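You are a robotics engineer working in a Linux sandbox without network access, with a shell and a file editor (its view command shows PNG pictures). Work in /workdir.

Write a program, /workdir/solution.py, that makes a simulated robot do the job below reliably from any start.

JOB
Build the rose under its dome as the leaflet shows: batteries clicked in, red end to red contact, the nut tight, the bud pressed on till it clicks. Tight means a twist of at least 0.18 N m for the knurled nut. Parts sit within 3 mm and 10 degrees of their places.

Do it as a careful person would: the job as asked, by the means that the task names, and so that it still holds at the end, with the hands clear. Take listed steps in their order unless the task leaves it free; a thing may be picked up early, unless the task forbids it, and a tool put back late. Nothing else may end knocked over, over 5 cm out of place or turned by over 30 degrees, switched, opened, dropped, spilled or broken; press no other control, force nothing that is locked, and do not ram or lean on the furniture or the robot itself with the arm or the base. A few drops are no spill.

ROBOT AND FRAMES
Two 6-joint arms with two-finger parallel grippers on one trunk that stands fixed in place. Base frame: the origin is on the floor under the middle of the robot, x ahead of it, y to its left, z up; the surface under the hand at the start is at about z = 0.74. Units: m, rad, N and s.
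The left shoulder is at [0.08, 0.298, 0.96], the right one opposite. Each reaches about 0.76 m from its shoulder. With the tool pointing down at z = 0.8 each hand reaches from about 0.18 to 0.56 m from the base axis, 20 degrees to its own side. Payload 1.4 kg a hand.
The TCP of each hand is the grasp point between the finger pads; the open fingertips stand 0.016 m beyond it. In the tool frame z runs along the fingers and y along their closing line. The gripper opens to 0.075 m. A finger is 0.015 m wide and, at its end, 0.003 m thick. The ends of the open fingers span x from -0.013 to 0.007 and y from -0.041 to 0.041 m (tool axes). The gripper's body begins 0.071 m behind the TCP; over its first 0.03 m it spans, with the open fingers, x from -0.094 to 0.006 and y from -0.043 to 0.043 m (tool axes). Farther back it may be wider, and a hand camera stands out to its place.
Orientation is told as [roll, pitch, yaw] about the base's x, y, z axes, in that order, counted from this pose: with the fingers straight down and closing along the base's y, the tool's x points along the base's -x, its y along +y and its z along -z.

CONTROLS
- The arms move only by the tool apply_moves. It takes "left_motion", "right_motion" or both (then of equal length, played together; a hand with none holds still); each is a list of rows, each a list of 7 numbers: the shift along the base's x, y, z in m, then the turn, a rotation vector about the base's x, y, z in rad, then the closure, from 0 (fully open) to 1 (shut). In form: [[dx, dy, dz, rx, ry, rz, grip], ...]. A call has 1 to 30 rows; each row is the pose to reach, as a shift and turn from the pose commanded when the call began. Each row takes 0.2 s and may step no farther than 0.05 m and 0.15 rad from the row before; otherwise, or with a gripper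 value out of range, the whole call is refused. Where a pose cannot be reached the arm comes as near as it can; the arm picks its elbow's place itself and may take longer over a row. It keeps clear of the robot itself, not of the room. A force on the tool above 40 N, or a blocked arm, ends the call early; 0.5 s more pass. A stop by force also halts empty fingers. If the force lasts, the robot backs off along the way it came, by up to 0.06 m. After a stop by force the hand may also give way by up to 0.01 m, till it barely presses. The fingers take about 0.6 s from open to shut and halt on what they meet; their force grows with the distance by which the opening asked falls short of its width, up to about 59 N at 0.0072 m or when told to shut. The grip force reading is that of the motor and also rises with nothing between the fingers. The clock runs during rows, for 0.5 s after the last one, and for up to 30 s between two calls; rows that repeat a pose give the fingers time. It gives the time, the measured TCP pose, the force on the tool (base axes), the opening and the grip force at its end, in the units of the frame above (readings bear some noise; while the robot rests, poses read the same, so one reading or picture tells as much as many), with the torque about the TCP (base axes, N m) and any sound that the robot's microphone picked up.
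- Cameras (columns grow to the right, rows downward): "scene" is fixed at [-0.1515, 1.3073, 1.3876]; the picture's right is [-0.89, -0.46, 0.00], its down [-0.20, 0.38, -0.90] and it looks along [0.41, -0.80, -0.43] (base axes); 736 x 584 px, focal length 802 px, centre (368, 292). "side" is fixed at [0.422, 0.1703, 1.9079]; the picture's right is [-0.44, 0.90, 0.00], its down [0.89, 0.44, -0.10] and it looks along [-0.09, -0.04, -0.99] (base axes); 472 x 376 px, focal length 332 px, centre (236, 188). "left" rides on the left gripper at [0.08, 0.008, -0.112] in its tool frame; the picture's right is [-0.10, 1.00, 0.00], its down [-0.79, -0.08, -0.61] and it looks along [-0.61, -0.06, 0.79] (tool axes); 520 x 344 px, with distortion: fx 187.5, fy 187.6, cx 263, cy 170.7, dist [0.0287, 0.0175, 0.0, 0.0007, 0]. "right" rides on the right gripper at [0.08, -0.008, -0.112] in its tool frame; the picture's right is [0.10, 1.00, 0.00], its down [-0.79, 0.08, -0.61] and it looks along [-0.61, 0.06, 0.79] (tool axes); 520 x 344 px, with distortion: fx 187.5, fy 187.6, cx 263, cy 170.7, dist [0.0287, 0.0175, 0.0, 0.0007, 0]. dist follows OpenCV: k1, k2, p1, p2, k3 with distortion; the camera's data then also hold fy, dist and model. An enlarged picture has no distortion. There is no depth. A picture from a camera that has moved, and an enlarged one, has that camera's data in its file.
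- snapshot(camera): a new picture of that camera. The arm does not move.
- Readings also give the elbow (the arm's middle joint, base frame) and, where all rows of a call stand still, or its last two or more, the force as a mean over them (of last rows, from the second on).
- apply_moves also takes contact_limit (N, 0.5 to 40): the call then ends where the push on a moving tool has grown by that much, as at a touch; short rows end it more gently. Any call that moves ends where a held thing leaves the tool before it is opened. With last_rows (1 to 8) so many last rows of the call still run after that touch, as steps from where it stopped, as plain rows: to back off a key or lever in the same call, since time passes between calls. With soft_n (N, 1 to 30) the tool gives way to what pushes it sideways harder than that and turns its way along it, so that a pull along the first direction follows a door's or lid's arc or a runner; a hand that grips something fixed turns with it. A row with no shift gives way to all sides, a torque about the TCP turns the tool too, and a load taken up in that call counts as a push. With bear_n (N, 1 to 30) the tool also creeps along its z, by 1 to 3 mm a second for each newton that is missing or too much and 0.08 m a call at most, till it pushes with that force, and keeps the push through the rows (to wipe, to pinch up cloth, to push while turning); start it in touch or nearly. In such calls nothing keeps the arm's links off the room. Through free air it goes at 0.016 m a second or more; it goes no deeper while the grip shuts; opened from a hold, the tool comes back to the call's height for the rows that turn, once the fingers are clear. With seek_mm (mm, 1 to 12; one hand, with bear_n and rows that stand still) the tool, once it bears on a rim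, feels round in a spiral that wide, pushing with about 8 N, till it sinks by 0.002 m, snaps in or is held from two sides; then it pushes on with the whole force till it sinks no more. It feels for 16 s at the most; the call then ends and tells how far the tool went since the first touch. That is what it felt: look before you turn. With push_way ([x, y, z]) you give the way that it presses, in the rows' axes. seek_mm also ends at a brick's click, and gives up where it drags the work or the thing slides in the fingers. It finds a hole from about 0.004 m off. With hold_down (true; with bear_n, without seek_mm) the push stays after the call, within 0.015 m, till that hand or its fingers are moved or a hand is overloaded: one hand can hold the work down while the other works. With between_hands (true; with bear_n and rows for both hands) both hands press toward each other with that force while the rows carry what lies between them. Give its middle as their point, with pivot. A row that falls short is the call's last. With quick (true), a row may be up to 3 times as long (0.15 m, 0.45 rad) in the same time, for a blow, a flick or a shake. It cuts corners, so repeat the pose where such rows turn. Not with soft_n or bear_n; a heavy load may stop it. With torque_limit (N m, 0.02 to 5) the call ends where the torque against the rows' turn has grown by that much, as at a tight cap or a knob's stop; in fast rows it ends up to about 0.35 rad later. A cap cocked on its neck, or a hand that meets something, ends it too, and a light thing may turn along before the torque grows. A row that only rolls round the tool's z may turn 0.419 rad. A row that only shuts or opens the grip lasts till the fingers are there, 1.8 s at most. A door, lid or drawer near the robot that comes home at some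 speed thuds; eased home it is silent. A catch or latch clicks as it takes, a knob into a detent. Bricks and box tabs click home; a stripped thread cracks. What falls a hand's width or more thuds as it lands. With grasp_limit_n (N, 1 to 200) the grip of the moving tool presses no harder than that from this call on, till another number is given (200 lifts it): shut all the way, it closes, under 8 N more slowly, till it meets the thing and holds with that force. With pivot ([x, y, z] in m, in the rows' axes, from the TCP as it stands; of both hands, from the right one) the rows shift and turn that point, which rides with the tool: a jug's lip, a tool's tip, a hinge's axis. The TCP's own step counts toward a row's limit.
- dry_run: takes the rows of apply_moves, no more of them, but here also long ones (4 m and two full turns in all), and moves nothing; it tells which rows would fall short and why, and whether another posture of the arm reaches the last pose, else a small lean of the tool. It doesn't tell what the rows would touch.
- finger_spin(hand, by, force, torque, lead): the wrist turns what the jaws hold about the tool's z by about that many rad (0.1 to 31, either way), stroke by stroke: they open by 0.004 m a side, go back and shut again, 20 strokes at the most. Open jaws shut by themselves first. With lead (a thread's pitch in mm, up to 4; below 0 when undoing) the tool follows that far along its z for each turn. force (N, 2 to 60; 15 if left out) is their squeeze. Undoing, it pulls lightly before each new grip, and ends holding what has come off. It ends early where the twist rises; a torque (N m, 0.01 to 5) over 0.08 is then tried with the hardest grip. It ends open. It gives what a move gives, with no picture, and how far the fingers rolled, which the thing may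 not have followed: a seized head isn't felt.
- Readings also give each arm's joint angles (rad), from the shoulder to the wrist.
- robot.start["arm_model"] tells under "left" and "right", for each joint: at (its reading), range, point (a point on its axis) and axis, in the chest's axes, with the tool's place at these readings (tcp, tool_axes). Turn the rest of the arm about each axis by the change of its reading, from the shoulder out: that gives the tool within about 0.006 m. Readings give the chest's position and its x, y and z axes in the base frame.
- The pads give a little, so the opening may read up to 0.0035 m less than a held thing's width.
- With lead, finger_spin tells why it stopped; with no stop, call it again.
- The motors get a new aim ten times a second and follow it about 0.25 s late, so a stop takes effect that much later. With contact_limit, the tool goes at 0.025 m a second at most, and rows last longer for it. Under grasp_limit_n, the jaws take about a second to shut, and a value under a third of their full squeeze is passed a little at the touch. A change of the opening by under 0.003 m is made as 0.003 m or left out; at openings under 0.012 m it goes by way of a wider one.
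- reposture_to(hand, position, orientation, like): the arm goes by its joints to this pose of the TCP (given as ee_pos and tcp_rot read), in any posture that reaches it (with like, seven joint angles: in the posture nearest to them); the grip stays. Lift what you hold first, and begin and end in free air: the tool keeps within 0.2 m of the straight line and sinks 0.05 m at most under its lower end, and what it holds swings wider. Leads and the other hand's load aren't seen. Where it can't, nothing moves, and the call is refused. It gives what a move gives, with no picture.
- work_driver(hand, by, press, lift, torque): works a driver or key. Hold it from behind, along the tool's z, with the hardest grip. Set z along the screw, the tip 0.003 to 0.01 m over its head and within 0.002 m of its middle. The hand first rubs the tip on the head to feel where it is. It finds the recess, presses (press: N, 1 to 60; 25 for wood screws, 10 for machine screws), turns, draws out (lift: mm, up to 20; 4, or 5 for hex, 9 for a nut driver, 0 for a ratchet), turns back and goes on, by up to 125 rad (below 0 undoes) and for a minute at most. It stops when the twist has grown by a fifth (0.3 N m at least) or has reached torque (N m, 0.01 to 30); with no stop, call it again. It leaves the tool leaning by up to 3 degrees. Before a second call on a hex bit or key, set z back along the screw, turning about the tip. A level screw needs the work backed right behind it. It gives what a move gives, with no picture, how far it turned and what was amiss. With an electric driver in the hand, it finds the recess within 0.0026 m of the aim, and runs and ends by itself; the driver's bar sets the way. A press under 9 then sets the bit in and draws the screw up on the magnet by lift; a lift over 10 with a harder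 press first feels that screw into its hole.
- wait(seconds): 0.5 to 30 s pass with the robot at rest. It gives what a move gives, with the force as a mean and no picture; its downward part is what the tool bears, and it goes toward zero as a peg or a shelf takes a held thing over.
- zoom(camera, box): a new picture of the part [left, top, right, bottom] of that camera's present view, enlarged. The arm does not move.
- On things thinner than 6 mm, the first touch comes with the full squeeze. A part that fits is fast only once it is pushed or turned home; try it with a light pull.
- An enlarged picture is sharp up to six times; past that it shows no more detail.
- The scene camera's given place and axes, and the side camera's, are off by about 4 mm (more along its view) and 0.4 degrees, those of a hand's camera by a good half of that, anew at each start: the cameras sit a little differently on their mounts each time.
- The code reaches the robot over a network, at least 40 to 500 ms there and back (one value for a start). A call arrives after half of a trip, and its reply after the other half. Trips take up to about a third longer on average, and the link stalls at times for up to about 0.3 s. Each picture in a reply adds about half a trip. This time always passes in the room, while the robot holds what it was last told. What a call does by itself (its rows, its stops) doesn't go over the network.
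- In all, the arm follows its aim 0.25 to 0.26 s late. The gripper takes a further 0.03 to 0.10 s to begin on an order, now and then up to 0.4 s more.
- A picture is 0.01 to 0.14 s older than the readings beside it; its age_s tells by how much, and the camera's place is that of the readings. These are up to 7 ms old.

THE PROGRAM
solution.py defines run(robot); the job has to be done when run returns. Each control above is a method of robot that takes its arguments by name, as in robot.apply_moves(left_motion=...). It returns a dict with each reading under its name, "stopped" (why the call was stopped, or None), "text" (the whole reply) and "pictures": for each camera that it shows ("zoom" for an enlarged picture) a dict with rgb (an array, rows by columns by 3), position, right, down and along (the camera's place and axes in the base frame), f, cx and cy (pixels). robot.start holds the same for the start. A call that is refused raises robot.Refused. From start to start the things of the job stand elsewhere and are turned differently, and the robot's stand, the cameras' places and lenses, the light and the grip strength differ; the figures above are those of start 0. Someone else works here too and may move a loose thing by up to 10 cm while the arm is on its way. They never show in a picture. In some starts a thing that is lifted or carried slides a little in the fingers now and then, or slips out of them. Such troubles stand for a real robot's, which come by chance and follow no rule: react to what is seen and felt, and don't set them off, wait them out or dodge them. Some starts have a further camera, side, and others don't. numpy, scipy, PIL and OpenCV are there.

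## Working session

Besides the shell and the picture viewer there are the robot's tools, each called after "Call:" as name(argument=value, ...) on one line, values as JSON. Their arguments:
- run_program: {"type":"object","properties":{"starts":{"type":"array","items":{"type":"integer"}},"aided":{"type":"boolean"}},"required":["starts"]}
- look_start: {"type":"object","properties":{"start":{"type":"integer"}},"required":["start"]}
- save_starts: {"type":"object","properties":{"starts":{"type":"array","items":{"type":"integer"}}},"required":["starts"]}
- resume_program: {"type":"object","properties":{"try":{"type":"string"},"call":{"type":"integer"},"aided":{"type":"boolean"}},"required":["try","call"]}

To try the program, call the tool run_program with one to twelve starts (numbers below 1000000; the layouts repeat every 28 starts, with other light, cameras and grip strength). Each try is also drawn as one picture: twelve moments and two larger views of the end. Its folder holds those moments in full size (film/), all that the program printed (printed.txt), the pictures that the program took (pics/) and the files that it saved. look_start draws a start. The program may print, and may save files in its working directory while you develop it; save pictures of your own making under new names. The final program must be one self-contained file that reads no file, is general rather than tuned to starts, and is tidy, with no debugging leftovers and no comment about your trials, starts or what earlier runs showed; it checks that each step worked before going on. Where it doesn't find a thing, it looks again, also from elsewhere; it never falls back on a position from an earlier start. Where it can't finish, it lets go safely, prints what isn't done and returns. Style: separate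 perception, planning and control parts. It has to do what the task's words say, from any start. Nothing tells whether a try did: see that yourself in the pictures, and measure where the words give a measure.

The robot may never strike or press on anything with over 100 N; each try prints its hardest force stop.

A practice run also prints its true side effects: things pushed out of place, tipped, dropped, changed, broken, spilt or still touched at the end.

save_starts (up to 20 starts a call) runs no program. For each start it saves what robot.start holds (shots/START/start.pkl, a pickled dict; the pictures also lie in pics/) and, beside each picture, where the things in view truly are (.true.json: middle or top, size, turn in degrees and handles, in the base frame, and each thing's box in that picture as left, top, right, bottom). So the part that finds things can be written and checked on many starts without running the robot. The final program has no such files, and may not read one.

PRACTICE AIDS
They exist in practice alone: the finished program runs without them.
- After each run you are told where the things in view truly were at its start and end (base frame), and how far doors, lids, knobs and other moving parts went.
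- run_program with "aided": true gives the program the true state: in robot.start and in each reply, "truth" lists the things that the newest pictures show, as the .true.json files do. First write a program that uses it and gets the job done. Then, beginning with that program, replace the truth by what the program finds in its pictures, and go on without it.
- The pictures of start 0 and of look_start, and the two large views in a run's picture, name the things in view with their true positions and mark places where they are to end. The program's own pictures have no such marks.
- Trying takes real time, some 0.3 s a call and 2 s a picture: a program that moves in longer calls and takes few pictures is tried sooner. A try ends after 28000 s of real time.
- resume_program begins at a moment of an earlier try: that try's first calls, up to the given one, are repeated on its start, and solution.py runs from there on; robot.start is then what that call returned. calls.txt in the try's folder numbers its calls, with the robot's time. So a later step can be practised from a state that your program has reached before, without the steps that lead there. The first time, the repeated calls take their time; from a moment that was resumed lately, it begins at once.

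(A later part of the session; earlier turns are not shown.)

```bash
cd /workdir && cat src/job.py
```

```text
import collections
import numpy as np
from geometry import *
from kinematics import *
from shapes import *
from calibration import *
from control import *
from cameras import *
from leaflet import *
from planner import *
from survey import *
from sight import *
from skills import *
from fitter import *
from screwing import *
from scout import *

# ----------------------------------------------------------------------------
# The leaflet's steps in turn, each checked and tried again if need be.
# ----------------------------------------------------------------------------
TRIES = 7


class Job:
    def __init__(self, robot):
        calibration = Calibration()
        self.rig, self.models = Rig(robot, calibration.arms), calibration.arms
        cameras = Cameras(self.rig, calibration)
        self.bench = first_look(self.rig, cameras)
        self.sight = Sight(self.rig, cameras, self.bench)
        self.hands = Hands(self.rig, self.sight, self.bench)
        self.scout = Scout(self.hands)
        self.fitted, self.done, self.strays = {}, set(), []

    def planner(self, thing, step):
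        return Planner(self.models, self.bench, thing, step)

    def on_base(self, thing):
        return np.linalg.norm((thing.middle - self.bench.of(BASE)[0].middle)[:2]) < 0.07

    def take_stock(self, kind):
        """Finds again whatever has been moved or lost, and what is needed for a step with this kind of part."""
        self.strays += [thing for thing in self.scout.moved_things() if thing not in self.strays]
        while self.strays:
            thing = self.strays.pop()
            if thing in self.bench.things and thing.holder is None:
                self.scout.search(thing.kind, thing.middle)
        for needed in (BASE, kind):
            if self.bench.lacks(needed) and not self.scout.search(needed):
                raise Trouble(f"the {needed.name} is not to be found")

    def plan_pick(self, step):
        """The planner of the handiest part for a step, and its move. One that lies amiss on the base comes first.

        Proper grasps go before makeshift ones and those before dragging, until they have failed twice.
        """
        things = [thing for thing in self.bench.of(step.kind) if thing.holder is None]
        planners = [self.planner(thing, step) for thing in list(filter(self.on_base, things)) or things]
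        ways = [Planner.pick, Planner.snatch, Planner.drag]
        for rank in range(len(ways)):
            plans = [(planner, move) for planner in planners
                     if (move := ways[(rank + len(planner.thing.failures) // 2) % len(ways)](planner, planner.thing.pose))]
            if plans:
                return min(plans, key=lambda plan: plan[1].cost + len(plan[0].thing.failures))
        raise Trouble(f"no hand can pick up the {step.kind.name}")

    def pick_up(self, step):
        for _ in range(6):
            planner, move = self.plan_pick(step)
            thing, spin = planner.thing, inverse(planner.thing.pose) @ move.part
            note("PLAN", step.name, move.hand, "%.1f" % move.cost, np.arccos(-move.tool[2, 2]) / DEG + 1, "w", move.grasp.width, "makeshift" * (move.grasp not in planner.grasps), move.shift)  # dev
            thing.failures += (move.tool,)
            look = self.hands.approach(thing, move)
            confirmed = planner.confirm(move, thing.pose @ spin)
            if confirmed and move.shift is None:
                return self.hands.pick(thing, confirmed, look, max(LIFT, step.entry * self.on_base(thing)))
            if confirmed:
                self.hands.drag(thing, confirmed, look, move.shift)
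        raise Trouble(f"there is no room for the fingers at the {step.kind.name}")

    def fetch(self, step):
        """Gets a part into a hand that can seat it; gives the part and that hand's move."""
        for _ in range(7):
            if not any(map(self.hands.load, HANDS)):
                self.pick_up(step)
            thing = next(filter(None, map(self.hands.load, HANDS)))
            planner, hand, held = self.planner(thing, step), thing.holder.hand, self.hands.held(thing)
            if move := planner.seat(hand, held):
                note("seat", "%.1f" % move.cost, np.arccos(-move.tool[2, 2]) / DEG + 1, move.release)  # dev
                return thing, move
            if move := planner.handover(hand, held):
                self.hands.hand_over(thing, move)
            elif move := planner.stage(hand, held):
                note("stage", move.part[:3, 3])  # dev
                self.hands.set_down(thing, move)
            elif move := planner.turn_over(hand, held):
                note("turn over")  # dev
                self.hands.hand_over(thing, move)
            else:
                self.put_away(step)
        raise Trouble(f"no hand can seat the {step.name}")

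    def inspect(self, step, views):
        """Looks for a part in and above its seat; gives the look, and whether it has the part in the seat."""
        thing = self.fitted[step.name]
        seat = inverse(thing.holder.place) @ thing.place
        higher = [shifted(seat, height * UP) for height in np.arange(6 * MM, step.mouth + 6 * MM, 6 * MM)]
        doubts = {**neighbour_doubts(self.bench, thing.holder, thing.middle), thing: loose(thing.kind, 2.5 * MM, 4 * DEG)}
        look = self.sight.locate(views, thing, doubts, higher)
        found = look.links[thing].pose
        miss = apply(found, thing.kind.mesh.middle) - apply(seat, thing.kind.mesh.middle)
        note("raw", miss)  # dev
        miss[2] -= np.clip(miss[2], 0, 0 if thing.clicked else step.leeway)
        near = np.linalg.norm(miss[:2]) < step.tolerance and abs(miss[2]) < 3.5 * MM
        lean = turn_angles(found, seat) if thing.kind.symmetry in (1, 4) else np.arccos(min(1, found[:3, 2] @ seat[:3, 2]))
        note("CHECK", look, thing, thing.holder, miss, "%.0f" % (lean / DEG))  # dev
        return look, look.agreement(thing) > LIKELY and near and lean < 10 * DEG

    def unfit(self, name, transform):
        """Counts a part as loose again."""
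        thing = self.fitted.pop(name)
        thing.put_on(None, transform)
        thing.clicked = False
        self.done.discard(name)
        return thing

    def audit(self, views):
        """Strikes off the parts that these views show to be gone from their seats."""
        for name, thing in reversed(list(self.fitted.items())):
            look = self.sight.examine(views, built_doubts(thing))
            share, count = look.fit.agreement(look.links[thing])
            note("audit", name, "%.2f" % share, count)  # dev
            if share < 0.25 and count > 150 and not any(other.holder is thing for other in self.fitted.values()):
                self.strays.append(self.unfit(name, thing.pose))

    def check(self, step, hand):
        """Makes sure that a part that was let go is in its seat; one that is seen nowhere else is taken to be."""
        thing = self.fitted[step.name]
        marks, points = marks_on(thing), box(thing.middle, thing.kind.mesh.radius + 0.01)
        look, seated = self.inspect(step, self.sight.pictures(hand, marks, points, 2))
        if not seated:
            views = self.scout.views_round(marks, box(thing.middle, thing.kind.mesh.radius + 0.03), 2)
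            look, seated = self.inspect(step, views)
        if seated:
            look.adopt()
        elif look.agreement(thing) > LIKELY:
            self.unfit(step.name, thing.holder.pose @ look.links[thing].pose)
        else:
            self.audit(views)
            if step.name in self.fitted and self.scout.lies_elsewhere(thing):
                self.bench.things.remove(self.unfit(step.name, thing.pose))
        if step.name not in self.fitted:
            raise Trouble("it is not in its seat")

    def recover(self, step):
        """Gets the hands clear after trouble, and finds out whether they still hold anything."""
        for hand in HANDS:
            thing = self.hands.load(hand)
            if thing:
                self.hands.rise(hand, 0.04)
            self.rig.regain(hand)
            if thing and not self.hands.check_hold(thing):
                self.put_away(step)
                raise Missing(thing)

    def put_away(self, step):
        for thing in filter(None, map(self.hands.load, HANDS)):
            move = self.planner(thing, step).put_away(thing.holder.hand, self.hands.held(thing), thing.pose)
            if move:
                self.hands.set_down(thing, move)

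    def click_in(self, step):
        thing = self.fitted[step.name]
        move = self.planner(thing, step).poke()
        if not move:
            raise Trouble("no hand can press it home")
        note("poke", move.hand, "%.1f" % move.cost, np.arccos(-move.tool[2, 2]) / DEG + 1)  # dev
        press_home(self.hands, thing, move)
        self.check(step, move.hand)
        if not thing.clicked:
            raise Trouble("it does not click")

    def carry_out(self, step):
        hand = HANDS[0]
        if step.name not in self.fitted:
            thing, move = self.fetch(step)
            hand = move.hand
            (Covering if step.kind is DOME else Insertion)(self.hands, thing, step, self.bench.of(step.target)[0], move).run()
            self.fitted[step.name] = thing
        self.check(step, hand)
        if step.kind is NUT:
            Screwing(self.hands, self.fitted[step.name], self.bench.of(BASE)[0]).run()
        if step.clicks and not self.fitted[step.name].clicked:
            self.click_in(step)
        self.done.add(step.name)

    def steps_left(self):
        return [step for step in STEPS if step.name not in self.done]

    def next_step(self):
        steps = self.steps_left()
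        alike = [step for step in steps if step.kind is steps[0].kind]
        begun = [step for step in alike if step.name in self.fitted]
        if begun:
            return begun[0]
        if steps[0].kind in IN_ANY_ORDER and self.bench.of(BASE):
            return hardest_first(self.models, self.bench, alike)[0]
        return steps[0]

    def stand_down(self, step):
        """Sets down what is held and takes the hands clear."""
        for action in (lambda: self.put_away(step), *[lambda hand=hand: self.hands.park(hand) for hand in HANDS]):
            try:
                action()
            except Trouble as trouble:
                print(trouble)

    def run(self):
        failures, step, troubled = collections.Counter(), None, False
        while self.steps_left() and max(failures.values(), default=0) < TRIES:
            try:
                if troubled:
                    self.recover(step)
                step = self.next_step()
                self.take_stock(step.kind)
                self.carry_out(step)
                troubled = False
                checkpoint(self, step)  # dev
            except Trouble as trouble:
                print(f"{step.name}: {trouble}")
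                note("TROUBLE", str(trouble))  # dev
                self.strays += [trouble.thing] if isinstance(trouble, Missing) else []
                failures[step.name] += 1
                troubled = True
        self.stand_down(step)
        left = [step.name for step in self.steps_left()]
        print("Not done: " + ", ".join(left) if left else "The rose stands under its dome.")


def checkpoint(job, step):  # dev
    pass  # dev


def run(robot):
    Job(robot).run()
```

```bash
cd /workdir && cat src/skills.py src/fitter.py
```

```text
import itertools
import numpy as np
from geometry import *
from kinematics import *
from shapes import *
from control import *
from collision import *
from grasps import *
from planner import *
from sight import *
from leaflet import *

# ----------------------------------------------------------------------------
# Picking up, handing over and setting down.
# ----------------------------------------------------------------------------
GRIP_FORCES = {LARGE_RING: 20, SMALL_RING: 20, PETAL: 40}
WEIGHTS = {DOME: 1.8}
DRAG_FORCE = 3
EMPTY = 0.4 * MM
LOOKOUTS = np.array(list(itertools.product((0.22, 0.36, 0.5), (-0.1, 0.08, 0.26, 0.44, 0.6), (0.98, 1.1))))


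def note(*words):  # dev
    pass  # dev


class Missing(Trouble):
    """A thing is not where it was thought to be."""

    def __init__(self, thing):
        super().__init__(f"the {thing.kind.name} is not where it was")
        self.thing = thing


class Hands:
    """What the two hands do with one part at a time."""

    def __init__(self, rig, sight, bench):
        self.rig, self.sight, self.bench, self.arms = rig, sight, bench, rig.arms
        self.grasp = None

    def load(self, hand):
        return next((thing for thing in self.bench.things if thing.holder is self.arms[hand]), None)

    def body(self, hand, joints=None, first=0):
        arm, load = self.arms[hand], self.load(hand)
        return arm_balls(arm.model, arm.joints if joints is None else joints, arm.width,
                         load and load_balls(load.kind, load.local), fine=False, first=first)

    def router(self, hand, opening=0.0):
        arm, load = self.arms[hand], self.load(hand)
        obstacles = Obstacles.of([thing.shape for thing in self.bench.things if thing is not load],
                                 self.body(OTHER[hand])[:, :3])
        return Router(arm.model, obstacles, max(arm.width, opening), load and load_balls(load.kind, load.local))

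    def travel(self, hand, joints, opening=None):
        """Moves a hand to a posture, clear of everything; tells whether there was a way."""
        arm, load = self.arms[hand], self.load(hand)
        if abs(joints - arm.joints).max() < 0.06 and opening is None:
            return True
        router = self.router(hand, opening or 0.0)
        if router.width > arm.width + 4 * MM and router.room(arm.joints) < 4 * MM:
            for higher in router.raised(arm.joints, 0.05):
                self.travel(hand, higher)
        path = router.route(arm.joints, joints)
        if path:
            self.rig.follow({hand: path}, 0.6 if load and load.kind is DOME else 1.0, opening)
        return bool(path)

    def rise(self, hand, height=None):
        """Lifts a hand straight up: so far, or else until it is higher than anything on the bench."""
        arm = self.arms[hand]
        height = height or TABLE_HEIGHT + 0.22 - arm.pose[2, 3]
        router = self.router(hand)
        router.ends = [(arm.joints, router.room(arm.joints))]
        for higher in router.raised(arm.joints, height) if height > 0.01 else ():
            if router.clear(arm.joints, higher):
                self.rig.follow({hand: [higher]}, 0.7)

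    def park(self, hand):
        """Takes a hand out of the way; the other one goes first if it has to."""
        if not (self.travel(hand, PARKED) or self.travel(OTHER[hand], PARKED) and self.travel(hand, PARKED)):
            raise Trouble(f"no clear way for the {hand} arm")

    def reach(self, hand, tool, opening=None):
        """Brings a hand to a pose; the other one makes way if it is empty."""
        joints, other = self.arms[hand].model.solve(tool), OTHER[hand]
        if self.arms[hand].model.slack(joints) < -0.01:
            raise Trouble(f"the {hand} arm cannot reach there")
        crowded = not self.load(other) and Obstacles([self.body(other)[:, :3]]).room(self.body(hand, joints), 0.09) < 0.08
        if crowded or not self.travel(hand, joints, opening):
            if not self.load(other):
                self.park(other)
            if not self.travel(hand, joints, opening):
                raise Trouble(f"no clear way for the {hand} arm")

    def post(self, hand, marks, eyes, better_than=0.0):
        """Takes a hand's camera to where it adds most to the views of these marks from these places, if there is such a place."""
        arm = self.arms[hand]
        spots = LOOKOUTS * (1, arm.chain.side, 1)
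        tools = np.array([pose(spot, frame(way, np.cross(UP, way))) @ turn(UP, roll)
                          for spot, way in zip(spots, marks.mean(0) - spots) for roll in (-0.9, 0, 0.9)])
        postures = arm.model.solve(tools[strain(arm.model, tools, 0.12) < np.inf])
        router, other = self.router(hand), Obstacles([self.body(OTHER[hand])[:, :3]])
        merits = np.array([self.sight.worth_from(hand, joints, marks, eyes) - 0.12 * abs(joints - arm.joints) @ Router.WEIGHTS
                           for joints in postures])
        return any(other.room(self.body(hand, joints), 0.07) > 0.06 and router.room(joints) > Router.MARGIN - MM
                   and self.travel(hand, joints) for joints in postures[np.argsort(-merits)[:sum(merits > better_than)]])

    def watch(self, main, marks, wanted=0.45):
        """Posts the other hand's camera where it sees these marks from a second side, if no camera does."""
        best = self.sight.witnesses(main, marks)[0][1]
        if best < wanted:
            self.post(OTHER[main], marks, [self.sight.eye(main)], best)

    def held(self, thing):
        """The grasp by which a part is now held."""
        width = np.clip(self.grasp.width, thing.holder.width, thing.holder.width + 3.5 * MM)
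        return Grasp(thing.kind, inverse(thing.local), width, places=self.grasp.places, passes=self.grasp.passes)

    def take(self, hand, thing, grasp):
        """Shuts the fingers on a part; tells whether they found it."""
        arm = self.arms[hand]
        self.rig.shut(hand, GRIP_FORCES.get(thing.kind, 200) / (2 if thing.kind is PETAL and grasp.width > 0.02 else 1))
        note("shut", arm.width, self.rig.reply[hand + "_grip_force"])  # dev
        return arm.width > EMPTY and abs(arm.width - grasp.width) < (5 if grasp.places else 15) * MM

    def check_hold(self, thing):
        """Finds how the part sits in the fingers; tells whether it was seen there."""
        arm, points = thing.holder, box(thing.middle, thing.kind.mesh.radius + 5 * MM)
        if arm.width < EMPTY:
            thing.put_on(None, thing.pose)
            arm.weight = 0.0
            raise Missing(thing)
        for others in (1, 3):
            views = self.sight.pictures(arm.hand, marks_on(thing), points, others)
            look = self.sight.locate(views, thing, {thing: loose(thing.kind, 2 * MM)}, swung(thing))
            note("hold", look, thing)  # dev
            if look.agreement(thing) > POSSIBLE:
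                return bool(look.adopt())
            self.watch(arm.hand, marks_on(thing), 1.0)
        return False

    def close_in(self, hand, goal):
        """Brings the open fingers round a part; if they end up aside, they go back and come again."""
        arm, start, aim = self.arms[hand], self.arms[hand].pose, goal
        for tolerance in (2.2 * MM, 2.6 * MM, 3.2 * MM):
            self.rig.glide(hand, backed(aim, 0.02), aim)
            miss = apply(goal, FINGERTIP * UP) - apply(arm.pose, FINGERTIP * UP)
            note("at grasp", -miss, "elbow %.2f" % arm.joints[2])  # dev
            if np.linalg.norm(miss) < tolerance:
                return
            self.rig.glide(hand, backed(aim, 0.02))
            if np.linalg.norm(miss) > 7 * MM:
                break
            aim = shifted(aim, 0.5 * miss)
        self.rig.glide(hand, start)
        raise Trouble(f"something is in the way of the {hand} hand")

    def spot(self, hand, thing):
        """Finds a part that lies before this hand; gives the look."""
        views = self.sight.pictures(hand, marks_on(thing), box(thing.middle, thing.kind.mesh.radius + 8 * MM))
        look = self.sight.locate(views, thing, {thing: loose(thing.kind, 2 * MM, 5 * DEG)})
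        note("before pick", look, thing)  # dev
        if look.agreement(thing) < POSSIBLE:
            raise Missing(thing)
        return look.adopt()

    def approach(self, thing, move):
        self.reach(move.hand, backed(move.tool, STANDOFF), move.opening)
        return self.spot(move.hand, thing)

    def pick(self, thing, move, look, height=LIFT):
        hand, arm = move.hand, self.arms[move.hand]
        if abs(arm.width - move.opening) > 2 * MM:
            self.rig.open_to(hand, move.opening)
        goal = look.correction(arm) @ move.tool
        self.close_in(hand, goal)
        miss = difference(arm.pose, goal)[:3] @ goal[:3, :3] * (1, 0, 1)
        if not self.take(hand, thing, move.grasp):
            self.let_go(hand, thing, move.opening)
            raise Trouble(f"the fingers missed the {thing.kind.name}")
        self.grasp, arm.weight, thing.failures = move.grasp, WEIGHTS.get(thing.kind, 0.0), ()
        thing.put_on(arm, arm.pose @ pose(-miss) @ inverse(move.grasp.settled) @ inverse(move.part) @ thing.pose)
        self.rig.glide(hand, *self.lifts(arm, height))
        self.check_hold(thing)

    def drag(self, thing, move, look, shift):
        arm = self.arms[move.hand]
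        goal = look.correction(arm) @ move.tool
        self.rig.glide(arm.hand, shifted(backed(goal, 0.01), 6 * MM * UP), goal)
        note("on it", difference(arm.pose, goal))  # dev
        self.rig.wipe(arm.hand, shifted(goal, shift), DRAG_FORCE)
        note("dragged", difference(arm.pose, shifted(goal, shift)))  # dev
        thing.pose, thing.failures = shifted(thing.pose, shift), ()
        self.rig.glide(arm.hand, shifted(arm.pose, 0.012 * UP), shifted(backed(arm.pose, 0.03), 0.02 * UP))
        self.spot(arm.hand, thing)

    def lifts(self, arm, height):
        """The poses by which a part is lifted clear; it is drawn in if the arm is at full stretch."""
        first = arm.eased(shifted(arm.pose, (height - LIFT / 2) * UP))
        inward = unit((arm.chain.foot - first[:3, 3]) * (1, 1, 0))
        tops = np.array([shifted(first, LIFT / 2 * (UP + inward * share)) for share in (0, 0.5, 1, 2)])
        return [first, *tops[arm.model.slack(arm.model.solve(tops)) > 0.02][:1]]

    def let_go(self, hand, thing, opening):
        """Opens the fingers and draws them back until they are clear of the part."""
        arm = self.arms[hand]
        self.rig.unload(hand)
        self.rig.open_to(hand, opening)
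        part, back = Obstacles([surface(*thing.shape)]), backed(arm.pose, 0.02)
        for distance in (0.03, 0.045, 0.06, 0.08):
            if arm.model.slack(arm.model.solve(backed(arm.pose, distance))) > 0:
                back = backed(arm.pose, distance)
                if part.room(moved(back, hand_balls(0.0, False))) > 8 * MM:
                    break
        self.rig.glide(hand, back, speed=0.4)

    def hand_over(self, thing, move):
        giver, taker = thing.holder, self.arms[move.hand]
        self.reach(giver.hand, move.part @ inverse(thing.local))
        self.reach(taker.hand, backed(thing.pose @ move.grasp.pose, STANDOFF), move.opening)
        points = box(thing.middle, thing.kind.mesh.radius + 8 * MM)
        look = self.sight.locate(self.sight.pictures(taker.hand, marks_on(thing), points, 2), thing,
                                 {thing: loose(thing.kind, 1.5 * MM, 4 * DEG)})
        note("before handover", look, thing)  # dev
        if look.agreement(thing) < POSSIBLE:
            raise Trouble(f"the {thing.kind.name} is not seen in the fingers")
        look.adopt()
        self.close_in(taker.hand, look.correction(taker) @ inverse(look.correction(giver)) @ thing.pose @ move.grasp.pose)
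        if not self.take(taker.hand, thing, move.grasp):
            self.let_go(taker.hand, thing, move.opening)
            raise Trouble(f"the {taker.hand} hand missed the {thing.kind.name}")
        opening, self.grasp = self.grasp.width + 12 * MM, move.grasp
        thing.put_on(taker, taker.pose @ inverse(move.grasp.settled))
        self.let_go(giver.hand, thing, opening)
        self.check_hold(thing)

    def set_down(self, thing, move):
        arm = thing.holder
        goal = move.part @ inverse(thing.local)
        self.reach(arm.hand, shifted(goal, LIFT * UP))
        self.rig.glide(arm.hand, shifted(goal, -1.5 * MM * UP))
        thing.put_on(None, move.part)
        self.let_go(arm.hand, thing, move.opening)
import re
from contextlib import suppress
import numpy as np
from scipy.special import expit
from geometry import *
from shapes import *
from control import *
from planner import *
from sight import *
from skills import *

# ----------------------------------------------------------------------------
# Putting a held part in its seat.
# ----------------------------------------------------------------------------
SNAP_FORCES, MOST_GIVE = (16, 21), 0.1
CLICKS = re.compile("snap|click")


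class Groping:
    """Where a hole may lie against where it was seen, given the places at which the part did not go in."""

    SPOTS = np.stack(np.meshgrid(*[np.linspace(-4, 4, 25)] * 2, [0]), -1).reshape(-1, 3) * MM

    def __init__(self, play):
        self.finds = lambda offsets: expit((play - np.linalg.norm(offsets, axis=-1)) / (0.25 * MM))
        self.chances = (1 + (self.SPOTS ** 2).sum(1) / (1.5 * MM) ** 2) ** -2.5

    def failed(self, offset):
        self.chances *= 1 - 0.85 * self.finds(self.SPOTS - offset * (1, 1, 0))

    def best(self):
        return self.SPOTS[(self.finds(self.SPOTS[:, None] - self.SPOTS) @ self.chances).argmax()]


def snap(rig, hand, goal):
    """Presses down at the goal, harder if need be and if the arm is stiff enough; tells whether a click was heard."""
    rig.heard = ""
    for force in SNAP_FORCES:
        if not CLICKS.search(rig.heard) and rig.arms[hand].give(-force * UP) < MOST_GIVE:
            with suppress(Trouble):
                pressed = rig.press(hand, goal(), -force * UP)
                note("snap", force, pressed[:3, 3], rig.heard, rig.arms[hand].give(-force * UP))  # dev
    return bool(CLICKS.search(rig.heard))


def press_home(hands, thing, move):
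    """Presses a part that lies on its seat home with the fingertips."""
    rig, sight, hand, arm, planned = hands.rig, hands.sight, move.hand, hands.arms[move.hand], thing.top
    hands.reach(hand, arm.eased(shifted(move.tool, 0.025 * UP)), move.grasp.width)
    hands.watch(hand, marks_on(thing))
    views = sight.pictures(hand, marks_on(thing), box(thing.top, thing.kind.mesh.radius + 0.015), 2)
    look = sight.examine(views, {**neighbour_doubts(hands.bench, thing.holder, thing.middle), thing: loose(thing.kind, MM, 2 * DEG)})
    note("before press", look, thing)  # dev
    if look.agreement(thing) < POSSIBLE:
        raise Trouble(f"the {thing.kind.name} is not seen on its seat")
    goal = look.adopt().correction(arm) @ shifted(move.tool, thing.top - planned)
    rig.glide(hand, shifted(goal, 7 * MM * UP))
    rig.trim(hand, shifted(goal, 7 * MM * UP), FINGERTIP * UP, 1.5 * MM)
    rig.glide(hand, shifted(goal, -MM * UP))
    note("on top", difference(arm.pose, goal))  # dev
    thing.clicked = snap(rig, hand, lambda: shifted(goal, min(0, arm.pose[2, 3] - goal[2, 3]) * UP))
    if thing.clicked:
        thing.local = inverse(thing.holder.place) @ thing.place
    hands.let_go(hand, thing, move.grasp.width and 20 * MM)


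class Insertion:
    """One try at seating the part that a hand holds; offsets count from the seat, in the axes of what takes it."""

    def __init__(self, hands, thing, step, target, move):
        self.hands, self.rig, self.sight = hands, hands.rig, hands.sight
        self.thing, self.step, self.target, self.move = thing, step, target, move
        self.arm, self.hand = thing.holder, move.hand
        self.base = hands.bench.of(BASE)[0]
        self.seat = inverse(self.base.pose @ target.place) @ move.part
        self.socket, self.aside = target.pose, np.zeros(3)
        points = apply(move.part, thing.kind.mesh.points)
        self.foot = apply(inverse(move.part), points[points[:, 2] < points[:, 2].min() + MM].mean(0))

    @property
    def tip(self):
        return apply(self.thing.local, self.foot)

    @property
    def offset(self):
        """Where the part's foot is against its seat."""
        return apply(inverse(self.socket) @ self.arm.pose, self.tip) - apply(self.seat, self.foot)

    def at_height(self, height):
        """The tool's pose with the part's foot so high over the seat; the part stays upright though its socket leans."""
        part = self.socket @ shifted(self.seat, self.aside + height * UP)
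        foot = pose(apply(part, self.foot))
        upright = foot @ pose(matrix=rotation(np.cross(self.socket[:3, 2], UP))) @ inverse(foot) @ part
        return self.arm.eased(upright @ inverse(self.thing.local), self.tip)

    def pictures(self, seat):
        marks = marks_on(self.thing, 0.025)
        return self.sight.pictures(self.hand, marks, np.vstack([box(marks.mean(0), 0.03), marks, box(seat, 0.01)]), 2)

    def aim(self):
        """Looks at the part over its seat."""
        seat = apply(self.target.pose @ self.seat, self.foot)
        doubts = {**neighbour_doubts(self.hands.bench, self.target, seat), self.thing: loose(self.thing.kind, 1.5 * MM, 3 * DEG)}
        look = self.sight.locate(self.pictures(seat), self.thing, doubts, swung(self.thing))
        note("aim", look, self.thing, self.target)  # dev
        if look.agreement(self.thing) < POSSIBLE:
            raise Trouble(f"the {self.thing.kind.name} is not seen in the fingers")
        if look.agreement(self.base) < POSSIBLE and self.target is self.base:
            raise Missing(self.base)
        look.adopt()
        self.socket = look.correction(self.arm) @ self.target.pose

    def hover(self):
        over = self.step.sighting
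        self.rig.glide(self.hand, self.at_height(over))
        self.hands.watch(self.hand, marks_on(self.thing, 0.025))
        for _ in range(3):
            self.aim()
            note("hover", self.offset)  # dev
            if np.linalg.norm(self.offset[:2]) < 3 * MM and turn_angles(self.arm.pose, self.at_height(over)) < 4 * DEG:
                return
            self.rig.glide(self.hand, self.at_height(over))

    def enter(self):
        """Lowers the part until it is in the mouth."""
        step, groping = self.step, Groping(self.step.play)
        for attempt in range(10):
            self.aside = groping.best()
            over = self.at_height(step.mouth + 3 * MM)
            self.rig.glide(self.hand, over)
            self.rig.trim(self.hand, over, self.tip, max(0.8 * step.play, MM))
            start = self.offset
            self.rig.glide(self.hand, self.at_height(step.inside - 4 * MM), speed=0.06)
            note("lowered", self.aside, start, self.offset, step.mouth)  # dev
            if self.offset[2] > step.inside:
                self.rig.press(self.hand, self.arm.pose, -5 * UP)
                note("pushed", self.offset, self.rig.heard)  # dev
            if self.offset[2] < step.inside:
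                self.aside = self.offset * (1, 1, 0)
                return
            groping.failed((start + self.aside) / 2)
            self.rig.glide(self.hand, self.at_height(step.sighting))
            self.aim()
        raise Trouble(f"the {step.name} does not go in")

    def lower(self):
        self.rig.glide(self.hand, self.at_height(self.move.release - 2 * MM), speed=0.15)
        note("down", self.offset, self.move.release)  # dev
        if self.offset[2] > self.move.release + 2.5 * MM:
            self.rig.press(self.hand, self.arm.pose, -5 * UP)
            note("pushed", self.offset)  # dev

    def release(self):
        """Lets the part go; it stays as high as it is if its step has leeway for that."""
        self.thing.place = self.target.place @ self.seat
        height = 0 if self.thing.clicked else np.clip(self.offset[2], 0, self.step.leeway)
        self.thing.put_on(self.target, self.target.pose @ shifted(self.seat, height * UP))
        self.hands.let_go(self.hand, self.thing, self.move.opening)

    def run(self):
        self.hands.reach(self.hand, self.at_height(self.step.entry))
        try:
            self.hover()
            self.enter()
            if self.step.clicks and self.move.release < 3 * MM:
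                self.thing.clicked = snap(self.rig, self.hand, lambda: self.at_height(self.offset[2]))
            elif self.thing.kind is not NUT:
                self.lower()
        except Trouble:
            self.rig.glide(self.hand, self.at_height(self.step.entry))
            raise
        self.release()


class Covering(Insertion):
    """The dome hangs far below the fingers, must pass the rose, and is not centred by its groove."""

    def pictures(self, seat):
        marks = marks_on(self.thing)
        return self.sight.pictures(self.hand, marks, np.vstack([marks, box(seat, 0.08)[[0, 1, 3, 4]]]), 3)

    def steer(self, height):
        """Moves the dome to a height and makes up for its miss in the moves to come; tells how far aside it is."""
        self.rig.glide(self.hand, self.at_height(height), speed=0.15)
        miss = self.offset - height * UP
        note("steer", height, self.aside, miss)  # dev
        self.aside -= 0.6 * np.clip(miss, -4 * MM, 4 * MM)
        return np.linalg.norm(miss[:2])

    def hover(self):
        self.hands.post(OTHER[self.hand], marks_on(self.base) + 0.06 * UP, [self.sight.eye("scene")])
        self.aim()
        for height in (self.step.entry - 8 * MM, 0.11, 0.07, 0.025):
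            for _ in range(3):
                if self.steer(height) < 4.5 * MM:
                    break
        self.aim()

    def enter(self):
        """Lets the dome down in short stages until it hangs in the middle of its groove."""
        height, last = 15 * MM, 1.5 * MM
        for attempt in range(25):
            aside = self.steer(height)
            if height == last and self.offset[2] < self.step.inside and aside < (1.2 + 0.04 * attempt) * MM:
                return
            if self.offset[2] > max(height + 3 * MM, self.step.mouth - MM) and height < self.step.mouth:
                height = 15 * MM
                self.steer(height)
                self.aim()
            elif aside < 2.4 * MM:
                height = max(last, height - 5.5 * MM)
        raise Trouble("the dome does not go into its groove")

    def lower(self):
        pass
```

```bash
cd /workdir && cat src/control.py src/scout.py src/survey.py
```

```text
import numpy as np
from scipy.spatial.transform import Rotation
from geometry import *
from kinematics import *
from armmodel import *
from robotshape import *

# ----------------------------------------------------------------------------
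# Rows for the arms, with their errors and their friction made up for.
# ----------------------------------------------------------------------------
FRICTION, FRICTION_BY_LOAD = np.array([[3.6, 1.5, 6.0, 4.3, 4.8, 4.5], [0, 1.15, 0, 0, 8.0, 0]]) * 1e-3
SAG, SAG_BY_LOAD = np.array([[-0.4, 0.8, -2.5, 1.8, 0, 0], [0, -0.28, 0, 0, -3.0, 0]]) * 1e-3
ROW_SHIFT, ROW_TURN, ROW_JOINT = 0.044, 0.13, 0.25
MOST_ROWS = 30
LEANS = np.array([np.eye(4)] + [turn(axis, angle * DEG) for angle in (0.5, 1, 2, 3, 4.5, 6, 8)
                                for axis in [UP, -UP, *[(np.cos(way), np.sin(way), 0) for way in np.arange(12) * 30 * DEG]]])


class Trouble(Exception):
    """A step did not go as planned."""


class Stance:
    """How an arm stands at rest: its readings, how far they lag the command, and its opening."""

    def __init__(self, model, joints, lag, width):
        self.model, self.joints, self.lag, self.width = model, joints, lag, width

    @property
    def true_joints(self):
        return self.joints + self.model.joint_errors(self.joints, self.lag)

    @property
    def tool(self):
        return self.model.tool(self.joints, self.lag)


class Arm:
    """What is known of one arm and what it was last told."""

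    def __init__(self, model, reply):
        self.model, self.hand, self.chain = model, model.hand, model.chain
        self.command, self.command_known = read_tool(reply, self.hand), False
        self.closure, self.weight = 0.0, 0.0
        self.read(reply)

    def read(self, reply):
        self.reading = list(reply[self.hand + "_joint angles"])
        joints = read_joints(reply, self.hand)
        lag = np.nan_to_num(self.chain.solve(self.command) - joints)
        self.stance = Stance(self.model, joints, lag, reply[self.hand + "_width"])

    @property
    def pose(self):
        return self.stance.tool

    @property
    def joints(self):
        return self.stance.true_joints

    @property
    def width(self):
        return self.stance.width

    def opening(self, width):
        """Sets the opening for the rows to come."""
        self.closure = float(np.clip(1 - width / FULL_OPENING, 0, 1))

    def lags(self, joints, push):
        """How far the joints lag while the tool pushes with this force, and how much more as they move."""
        weight = self.model.weight_torques(joints)
        pushing = self.chain.jacobian(joints)[:3].T @ (push + self.weight * UP)
        return SAG + SAG_BY_LOAD * weight + pushing / JOINT_STIFFNESS, FRICTION + FRICTION_BY_LOAD * abs(weight - pushing)

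    def commands(self, path, pushes=None):
        """Poses to command so that the true joints pass these angles in turn, with the tool pushing so."""
        before, poses = self.joints, []
        standing, friction = self.lags(before, np.zeros(3))
        drag = np.clip((self.stance.lag - standing) / friction, -1, 1)
        for joints, push in zip(path, np.broadcast_to(0.0 if pushes is None else pushes, (len(path), 3))):
            drag = np.clip(drag + (joints - before) / 0.002, -1, 1)
            standing, friction = self.lags(joints, push)
            lag = standing + drag * friction
            readings = joints - self.model.joint_errors(joints - self.model.values[self.model.ZERO], lag)
            poses.append(self.chain.forward(readings + lag))
            before = joints
        return poses

    def give(self, push):
        """How far the command has to lie beyond the tool for it to push so."""
        return np.linalg.norm(difference(self.commands([self.joints], push)[0], self.command)[:3])

    def paced(self, path, speed):
        """The joint angles for each row along a path from where the arm stands; speed 1 is the fastest."""
        corners = np.vstack([self.joints, path])
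        parts = np.ceil(abs(np.diff(corners, axis=0)).max(1) / 0.03 + 1e-9).astype(int)
        dense = np.vstack([np.linspace(a, b, n, endpoint=False) for a, b, n in zip(corners, corners[1:], parts)]
                          + [corners[-1]])
        tools = self.chain.forward(dense)
        steps = np.max([np.linalg.norm(np.diff(tools[:, :3, 3], axis=0), axis=1) / ROW_SHIFT,
                        turn_angles(tools[1:], tools[:-1]) / ROW_TURN,
                        abs(np.diff(dense, axis=0)).max(1) / ROW_JOINT], 0)
        way = np.r_[0, np.cumsum(steps + 1e-9)] / speed
        shares = np.r_[0.5, np.ones(max(0, int(np.ceil(way[-1] - 1.5)))), 0.65, 0.3, 0.1]
        marks = np.cumsum(shares) / shares.sum() * way[-1]
        return np.column_stack([np.interp(marks, way, angles) for angles in dense.T])

    def within_limits(self, poses):
        """These commands, with more put in where a row would be too long."""
        rows = [self.command]
        for goal in poses:
            step = difference(goal, rows[-1])
            parts = int(max(np.linalg.norm(step[:3]) / 0.049, np.linalg.norm(step[3:]) / 0.147)) + 1
            rows += [*between(rows[-1], goal, parts + 1)[1:-1], goal] if parts > 1 else [goal]
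        return rows[1:]

    def eased(self, tool, pivot=FINGERTIP * UP):
        """The pose, leant about a point in its frame by as little as brings it within reach."""
        centre = pose(apply(tool, pivot))
        tools = centre @ LEANS @ inverse(centre) @ tool
        return tools[np.argmax(self.model.slack(self.model.solve(tools)) > 0.01)]

    def line(self, tools):
        """The joint angles on straight lines from where the tool is through these poses."""
        corners = [self.pose, *tools]
        path = self.model.solve(np.vstack([between(a, b, 9)[1:] for a, b in zip(corners, corners[1:])]))
        if self.model.slack(path).min() < -0.01:
            raise Trouble(f"the {self.hand} arm cannot reach there")
        return path


class Rig:
    """The robot's controls."""

    def __init__(self, robot, models):
        self.robot, self.reply = robot, robot.start
        self.arms = {hand: Arm(models[hand], robot.start) for hand in HANDS}
        self.heard = ""

    def call(self, name, **arguments):
        try:
            self.reply = getattr(self.robot, name)(**arguments)
        except self.robot.Refused as refusal:
            raise Trouble(str(refusal))
        self.heard += str(self.reply.get("heard", ""))
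        return self.reply

    def read(self, hands):
        for hand in hands:
            self.arms[hand].read(self.reply)

    def stances(self):
        return {hand: arm.stance for hand, arm in self.arms.items()}

    def play(self, poses, opening=None, **options):
        """Commands these poses for each hand, a row each; the fingers go to the opening once the hand is under way."""
        poses = {hand: self.arms[hand].within_limits(goals) for hand, goals in poses.items()}
        count = max(map(len, poses.values()))
        for first in range(0, count, MOST_ROWS):
            motions, ends = {}, {}
            for hand, row_poses in poses.items():
                arm = self.arms[hand]
                rows = motions[hand + "_motion"] = []
                for row in range(first, min(count, first + MOST_ROWS)):
                    ends[hand] = row_poses[min(row, len(row_poses) - 1)]
                    if opening is not None and row == min(4, count // 2):
                        arm.opening(opening)
                    rows.append([*map(float, difference(ends[hand], arm.command)), arm.closure])
            stopped = self.call("apply_moves", **motions, **options)["stopped"]
            for hand in poses:
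                arm = self.arms[hand]
                arm.command = read_tool(self.reply, hand) if stopped else ends[hand]
                arm.command_known &= not stopped
            self.read(poses)
            if stopped:
                raise Trouble(stopped)

    def regain(self, hand):
        """Makes the commanded pose known again; only in free air."""
        arm = self.arms[hand]
        if not arm.command_known:
            angles = Rotation.from_matrix(arm.command[:3, :3] @ TOOL_DOWN).as_euler("xyz")
            self.call("reposture_to", hand=hand, position=arm.command[:3, 3].tolist(), orientation=angles.tolist(),
                      like=arm.reading)
            arm.command_known = True
            self.read([hand])

    def follow(self, paths, speed=1.0, opening=None):
        """Moves the hands along paths of true joint angles."""
        self.play({hand: self.arms[hand].commands(self.arms[hand].paced(path, speed)) for hand, path in paths.items()}, opening)

    def glide(self, hand, *tools, speed=0.3):
        """Moves the tool in straight lines through these poses."""
        self.follow({hand: self.arms[hand].line(tools)}, speed)

    def trim(self, hand, goal, point, within):
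        """Corrects the tool until this point in its frame lies where it would at the goal."""
        arm, aim = self.arms[hand], goal
        for _ in range(3):
            miss = apply(goal, point) - apply(arm.pose, point)
            if np.linalg.norm(miss * (1, 1, 0.5)) < within:
                return
            self.glide(hand, aim)
            aim = shifted(aim, 0.6 * (apply(goal, point) - apply(arm.pose, point)))

    def press(self, hand, goal, force):
        """Goes to a pose, pushes there with this force and eases off; gives the tool's pose at the height of the push."""
        arm = self.arms[hand]
        joints, rows = arm.line([goal])[-1], int(np.linalg.norm(force) / 4) + 2
        ramp = np.r_[np.linspace(0, 1, rows + 1)[1:], 1][:, None] * force
        self.play({hand: arm.commands(np.r_[np.linspace(arm.joints, joints, rows + 1)[1:], [joints]], ramp)})
        pressed = arm.pose
        self.play({hand: arm.commands([arm.joints] * (rows // 2), np.linspace(force, 0 * force, rows // 2 + 1)[1:])})
        return pressed

    def wipe(self, hand, goal, force):
        """Presses down where the tool is, moves to the goal against the friction, and eases off."""
        arm = self.arms[hand]
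        path = arm.paced(arm.line([goal]), 0.2)
        push = force * (0.4 * unit(goal[:3, 3] - arm.pose[:3, 3]) - UP)
        pushes = [*np.linspace(0 * UP, -force * UP, 3), *[push] * len(path), -force * UP, 0 * UP]
        self.play({hand: arm.commands([*[arm.joints] * 3, *path, *path[[-1, -1]]], np.array(pushes))})

    def unload(self, hand):
        """Stops making up for the weight of what the hand has set down."""
        arm = self.arms[hand]
        if arm.weight:
            self.play({hand: arm.commands([arm.joints] * 2, [arm.weight / 2 * -UP, arm.weight * -UP])})
            arm.weight = 0.0

    def open_to(self, hand, width):
        self.play({hand: [self.arms[hand].command]}, width)

    def shut(self, hand, force=200):
        self.arms[hand].closure = 1.0
        self.play({hand: [self.arms[hand].command]}, grasp_limit_n=force)
import numpy as np
from geometry import *
from kinematics import *
from shapes import *
from spotting import *
from bench import *
from control import *
from sight import *
from skills import *
from survey import *

# ----------------------------------------------------------------------------
# Noticing that things have moved, and finding them again.
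# ----------------------------------------------------------------------------
STRAY = 0.14


class Scout:
    def __init__(self, hands):
        self.hands, self.rig, self.bench, self.sight = hands, hands.rig, hands.bench, hands.sight
        self.cameras, self.shown = self.sight.cameras, {}

    def colour_shares(self, view, thing):
        """How surely each point on a thing shows in its own colour; nan where it is hidden."""
        mesh = thing.kind.mesh
        points, faces = mesh.scatter(max(3 * MM, mesh.radius / 20))
        solid = mesh.colours[faces] != GLASS
        points, colours = apply(thing.pose, points[solid]), mesh.colours[faces[solid]]
        clear = view.shows(points) & ~meets(view, points, [other.shape for other in self.bench.things], 3 * MM)[0]
        shares = view.palette(view.sample(view.project(points)[None])[0])[np.arange(len(points)), colours]
        return np.where(clear, shares, np.nan)

    def moved_things(self):
        """The loose things that have lost their colour in a fixed camera's picture since they last showed in it."""
        view, moved = self.cameras.take("scene"), []
        for thing in self.bench.things:
            if thing.holder is None and thing.kind is not LEAFLET:
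                shares = self.colour_shares(view, thing)
                place, before = self.shown.get(thing, (thing.middle, shares))
                if np.linalg.norm(place - thing.middle) > 4 * MM:
                    place, before = thing.middle, shares
                both = np.isfinite(shares + before)
                if before[both].sum() > max(4, 0.2 * np.nansum(before)) and shares[both].sum() < 0.55 * before[both].sum():
                    note("moved", thing.kind.name, "%.1f %.1f" % (before[both].sum(), shares[both].sum()))  # dev
                    moved.append(thing)
                self.shown[thing] = place, np.where(np.isfinite(shares), shares, before)
        return moved

    def empty_hands(self):
        return [hand for hand in HANDS if not self.hands.load(hand)]

    def views_round(self, marks, points, count):
        """Pictures of these points from so many lookouts of each empty hand, and from the fixed cameras."""
        views = []
        for hand in self.empty_hands():
            self.hands.rise(hand)
            self.hands.park(hand)
        for hand in self.empty_hands():
            for _ in range(count):
                if self.hands.post(hand, marks, [view.pose[:3, 3] for view in views], -0.1):
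                    views += filter(None, [self.cameras.enlarge(hand, points)])
            self.hands.park(hand)
        return views + list(filter(None, [self.cameras.enlarge(camera, points) for camera in self.cameras.fixed]))

    def views_of_bench(self, swing):
        """The first round of pictures again, with the arms swung aside by this angle."""
        views = []
        for hand in self.empty_hands():
            for posture in SURVEY_POSTURES + swing * np.eye(6)[0]:
                if self.hands.travel(hand, posture):
                    views += self.cameras.beyond_fingers(hand)
            self.hands.park(hand)
        return views + [view for camera in self.cameras.fixed for view in self.cameras.tiles(camera, BENCH, 2.6)]

    def take_in(self, views, low, high):
        """Brings the bench up to date with what these views show of a stretch of it."""
        bench, bases = self.bench, self.bench.of(BASE)
        self.cameras.calibration.pin(views)
        before = list(bench.things)
        bench.drop_unseen(views, low, high)
        chart = Chart(views, low, high)
        bench.find_flat_things(chart)
        bench.find_tall_things(chart)
        bench.find_small_parts(chart)
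        for thing in bench.of(BASE) + bench.of(CALYX):
            if thing not in before:
                thing.pose = spun_to_marks(thing.kind, thing.pose, best_views(views, thing.middle, thing.kind.mesh.radius, 8))
        for old in bases:
            for new in bench.of(BASE):
                old.pose = new.pose
                bench.things.remove(new)
            bench.things.append(old)
        for thing in bench.things:  # dev
            if thing not in before:  # dev
                note("found", thing.kind.name, "%.2f" % thing.agreement, thing.middle, thing.kind.unrest(thing.pose) / DEG + 1)  # dev

    def search(self, kind, spot=None):
        """Looks round a spot, then over the whole bench, until no thing of this kind is missing; tells whether none is."""
        if spot is not None:
            spot = np.r_[spot[:2], TABLE_HEIGHT + 0.01]
            marks = spot + np.stack(np.meshgrid(*[np.linspace(-0.07, 0.07, 5)] * 2, [0]), -1).reshape(-1, 3)
            reach = STRAY + (kind.mesh.radius if kind in UPRIGHT else 0)
            points = np.vstack([box(spot, reach)[[0, 1, 3, 4]], spot + 2 * kind.mesh.middle])
            self.take_in(self.views_round(marks, points, 3), spot[:2] - reach, spot[:2] + reach)
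        for swing in (0.0, 0.15):
            if self.bench.lacks(kind):
                self.take_in(self.views_of_bench(swing), BENCH_LOW, BENCH_HIGH)
        return not self.bench.lacks(kind)

    def lies_elsewhere(self, thing):
        """Whether one more loose thing of a built-in part's kind turns up on the bench."""
        self.bench.things.remove(thing)
        try:
            return self.search(thing.kind, thing.middle)
        finally:
            self.bench.things.append(thing)
import numpy as np
from geometry import *
from kinematics import *
from shapes import *
from bench import *
from planner import *

# ----------------------------------------------------------------------------
# The first round of pictures, from high above the bench.
# ----------------------------------------------------------------------------
SURVEY_POSTURES = np.array([
    [-0.18, -0.01, 1.93, 1.37, 0.99, 0.40], [-0.39, 0.69, 0.65, 1.40, 1.09, 1.48], [0.93, -0.93, 2.29, 1.19, 2.24, 1.56],
    [0.66, -0.30, 2.07, 0.85, 1.58, 0.56], [-0.46, -0.10, 1.88, 1.20, 1.01, -1.23], [-1.34, -0.21, 2.05, 0.71, 0.76, -1.86],
    [-1.09, 0.17, 1.64, 1.04, 0.91, -1.77], [-0.40, 0.80, 0.66, 1.37, 1.18, -1.84], [0.07, 0.44, 1.45, 0.91, 2.19, -1.94],
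    [0.50, 0.10, 0.95, 1.39, 1.32, -1.02], [0.09, 0.44, 1.25, 1.29, 0.99, -1.61], [0.13, 0.15, 1.79, 0.50, 1.07, -0.57]])
BENCH = np.stack(np.meshgrid(np.arange(0.18, 0.81, 0.03), np.arange(-0.66, 0.76, 0.03), [TABLE_HEIGHT + 0.01]), -1).reshape(-1, 3)


def survey(rig, cameras):
    """Gives the pictures for the calibration, all pictures of the bench, and those of each hand's own fingers."""
    whole, enlarged, fingers = [], [], {}
    for arm in rig.arms.values():
        arm.closure = 0.8
    for index, posture in enumerate(SURVEY_POSTURES):
        rig.follow({hand: [posture] for hand in HANDS})
        for hand in HANDS:
            rig.regain(hand)
            whole.append(cameras.take(hand))
            enlarged += cameras.beyond_fingers(hand)
            if index == 0:
                fingers[hand] = [whole[-1], cameras.enlarge(hand, apply(rig.arms[hand].pose, [[0, 0, 0.03], [0, 0, -0.065]]))]
    rig.follow({hand: [PARKED] for hand in HANDS})
    for camera in cameras.fixed:
        whole += [cameras.take(camera)] + cameras.tiles(camera, BENCH, 2.6)
    return whole, whole + enlarged, fingers


def calibrate(cameras, whole, views, fingers):
    """Finds the arms' errors and the cameras' places; gives how many features each hand's pictures shared."""
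    calibration = cameras.calibration
    cameras.balance([view for view in views if view.camera not in HANDS or view not in whole])
    for view in whole + sum(fingers.values(), []):
        view.palette = cameras.palettes[view.camera]
    for hand in HANDS:
        calibration.seat_camera(hand, fingers[hand])
    calibration.place(whole)
    for view in whole:
        calibration.add(view)
    return calibration.solve()


def first_look(rig, cameras):
    """Calibrates the robot and finds what is on the bench."""
    whole, views, fingers = survey(rig, cameras)
    calibration, bench = cameras.calibration, Bench()
    calibrate(cameras, whole, views, fingers)
    calibration.pin(views)
    chart = Chart(views, BENCH_LOW, BENCH_HIGH)
    bench.find_table(chart)
    calibration.level(bench.find_flat_things(chart))
    calibration.pin(views)
    chart = Chart(views, BENCH_LOW, BENCH_HIGH)
    bench.find_leaflet(calibration.points, views)
    bench.find_tall_things(chart)
    bench.find_small_parts(chart)
    for thing in bench.of(BASE) + bench.of(CALYX):
        thing.pose = spun_to_marks(thing.kind, thing.pose, best_views(views, thing.middle, thing.kind.mesh.radius, 8))
    calibration.views = calibration.features = calibration.links = []
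    return bench
```

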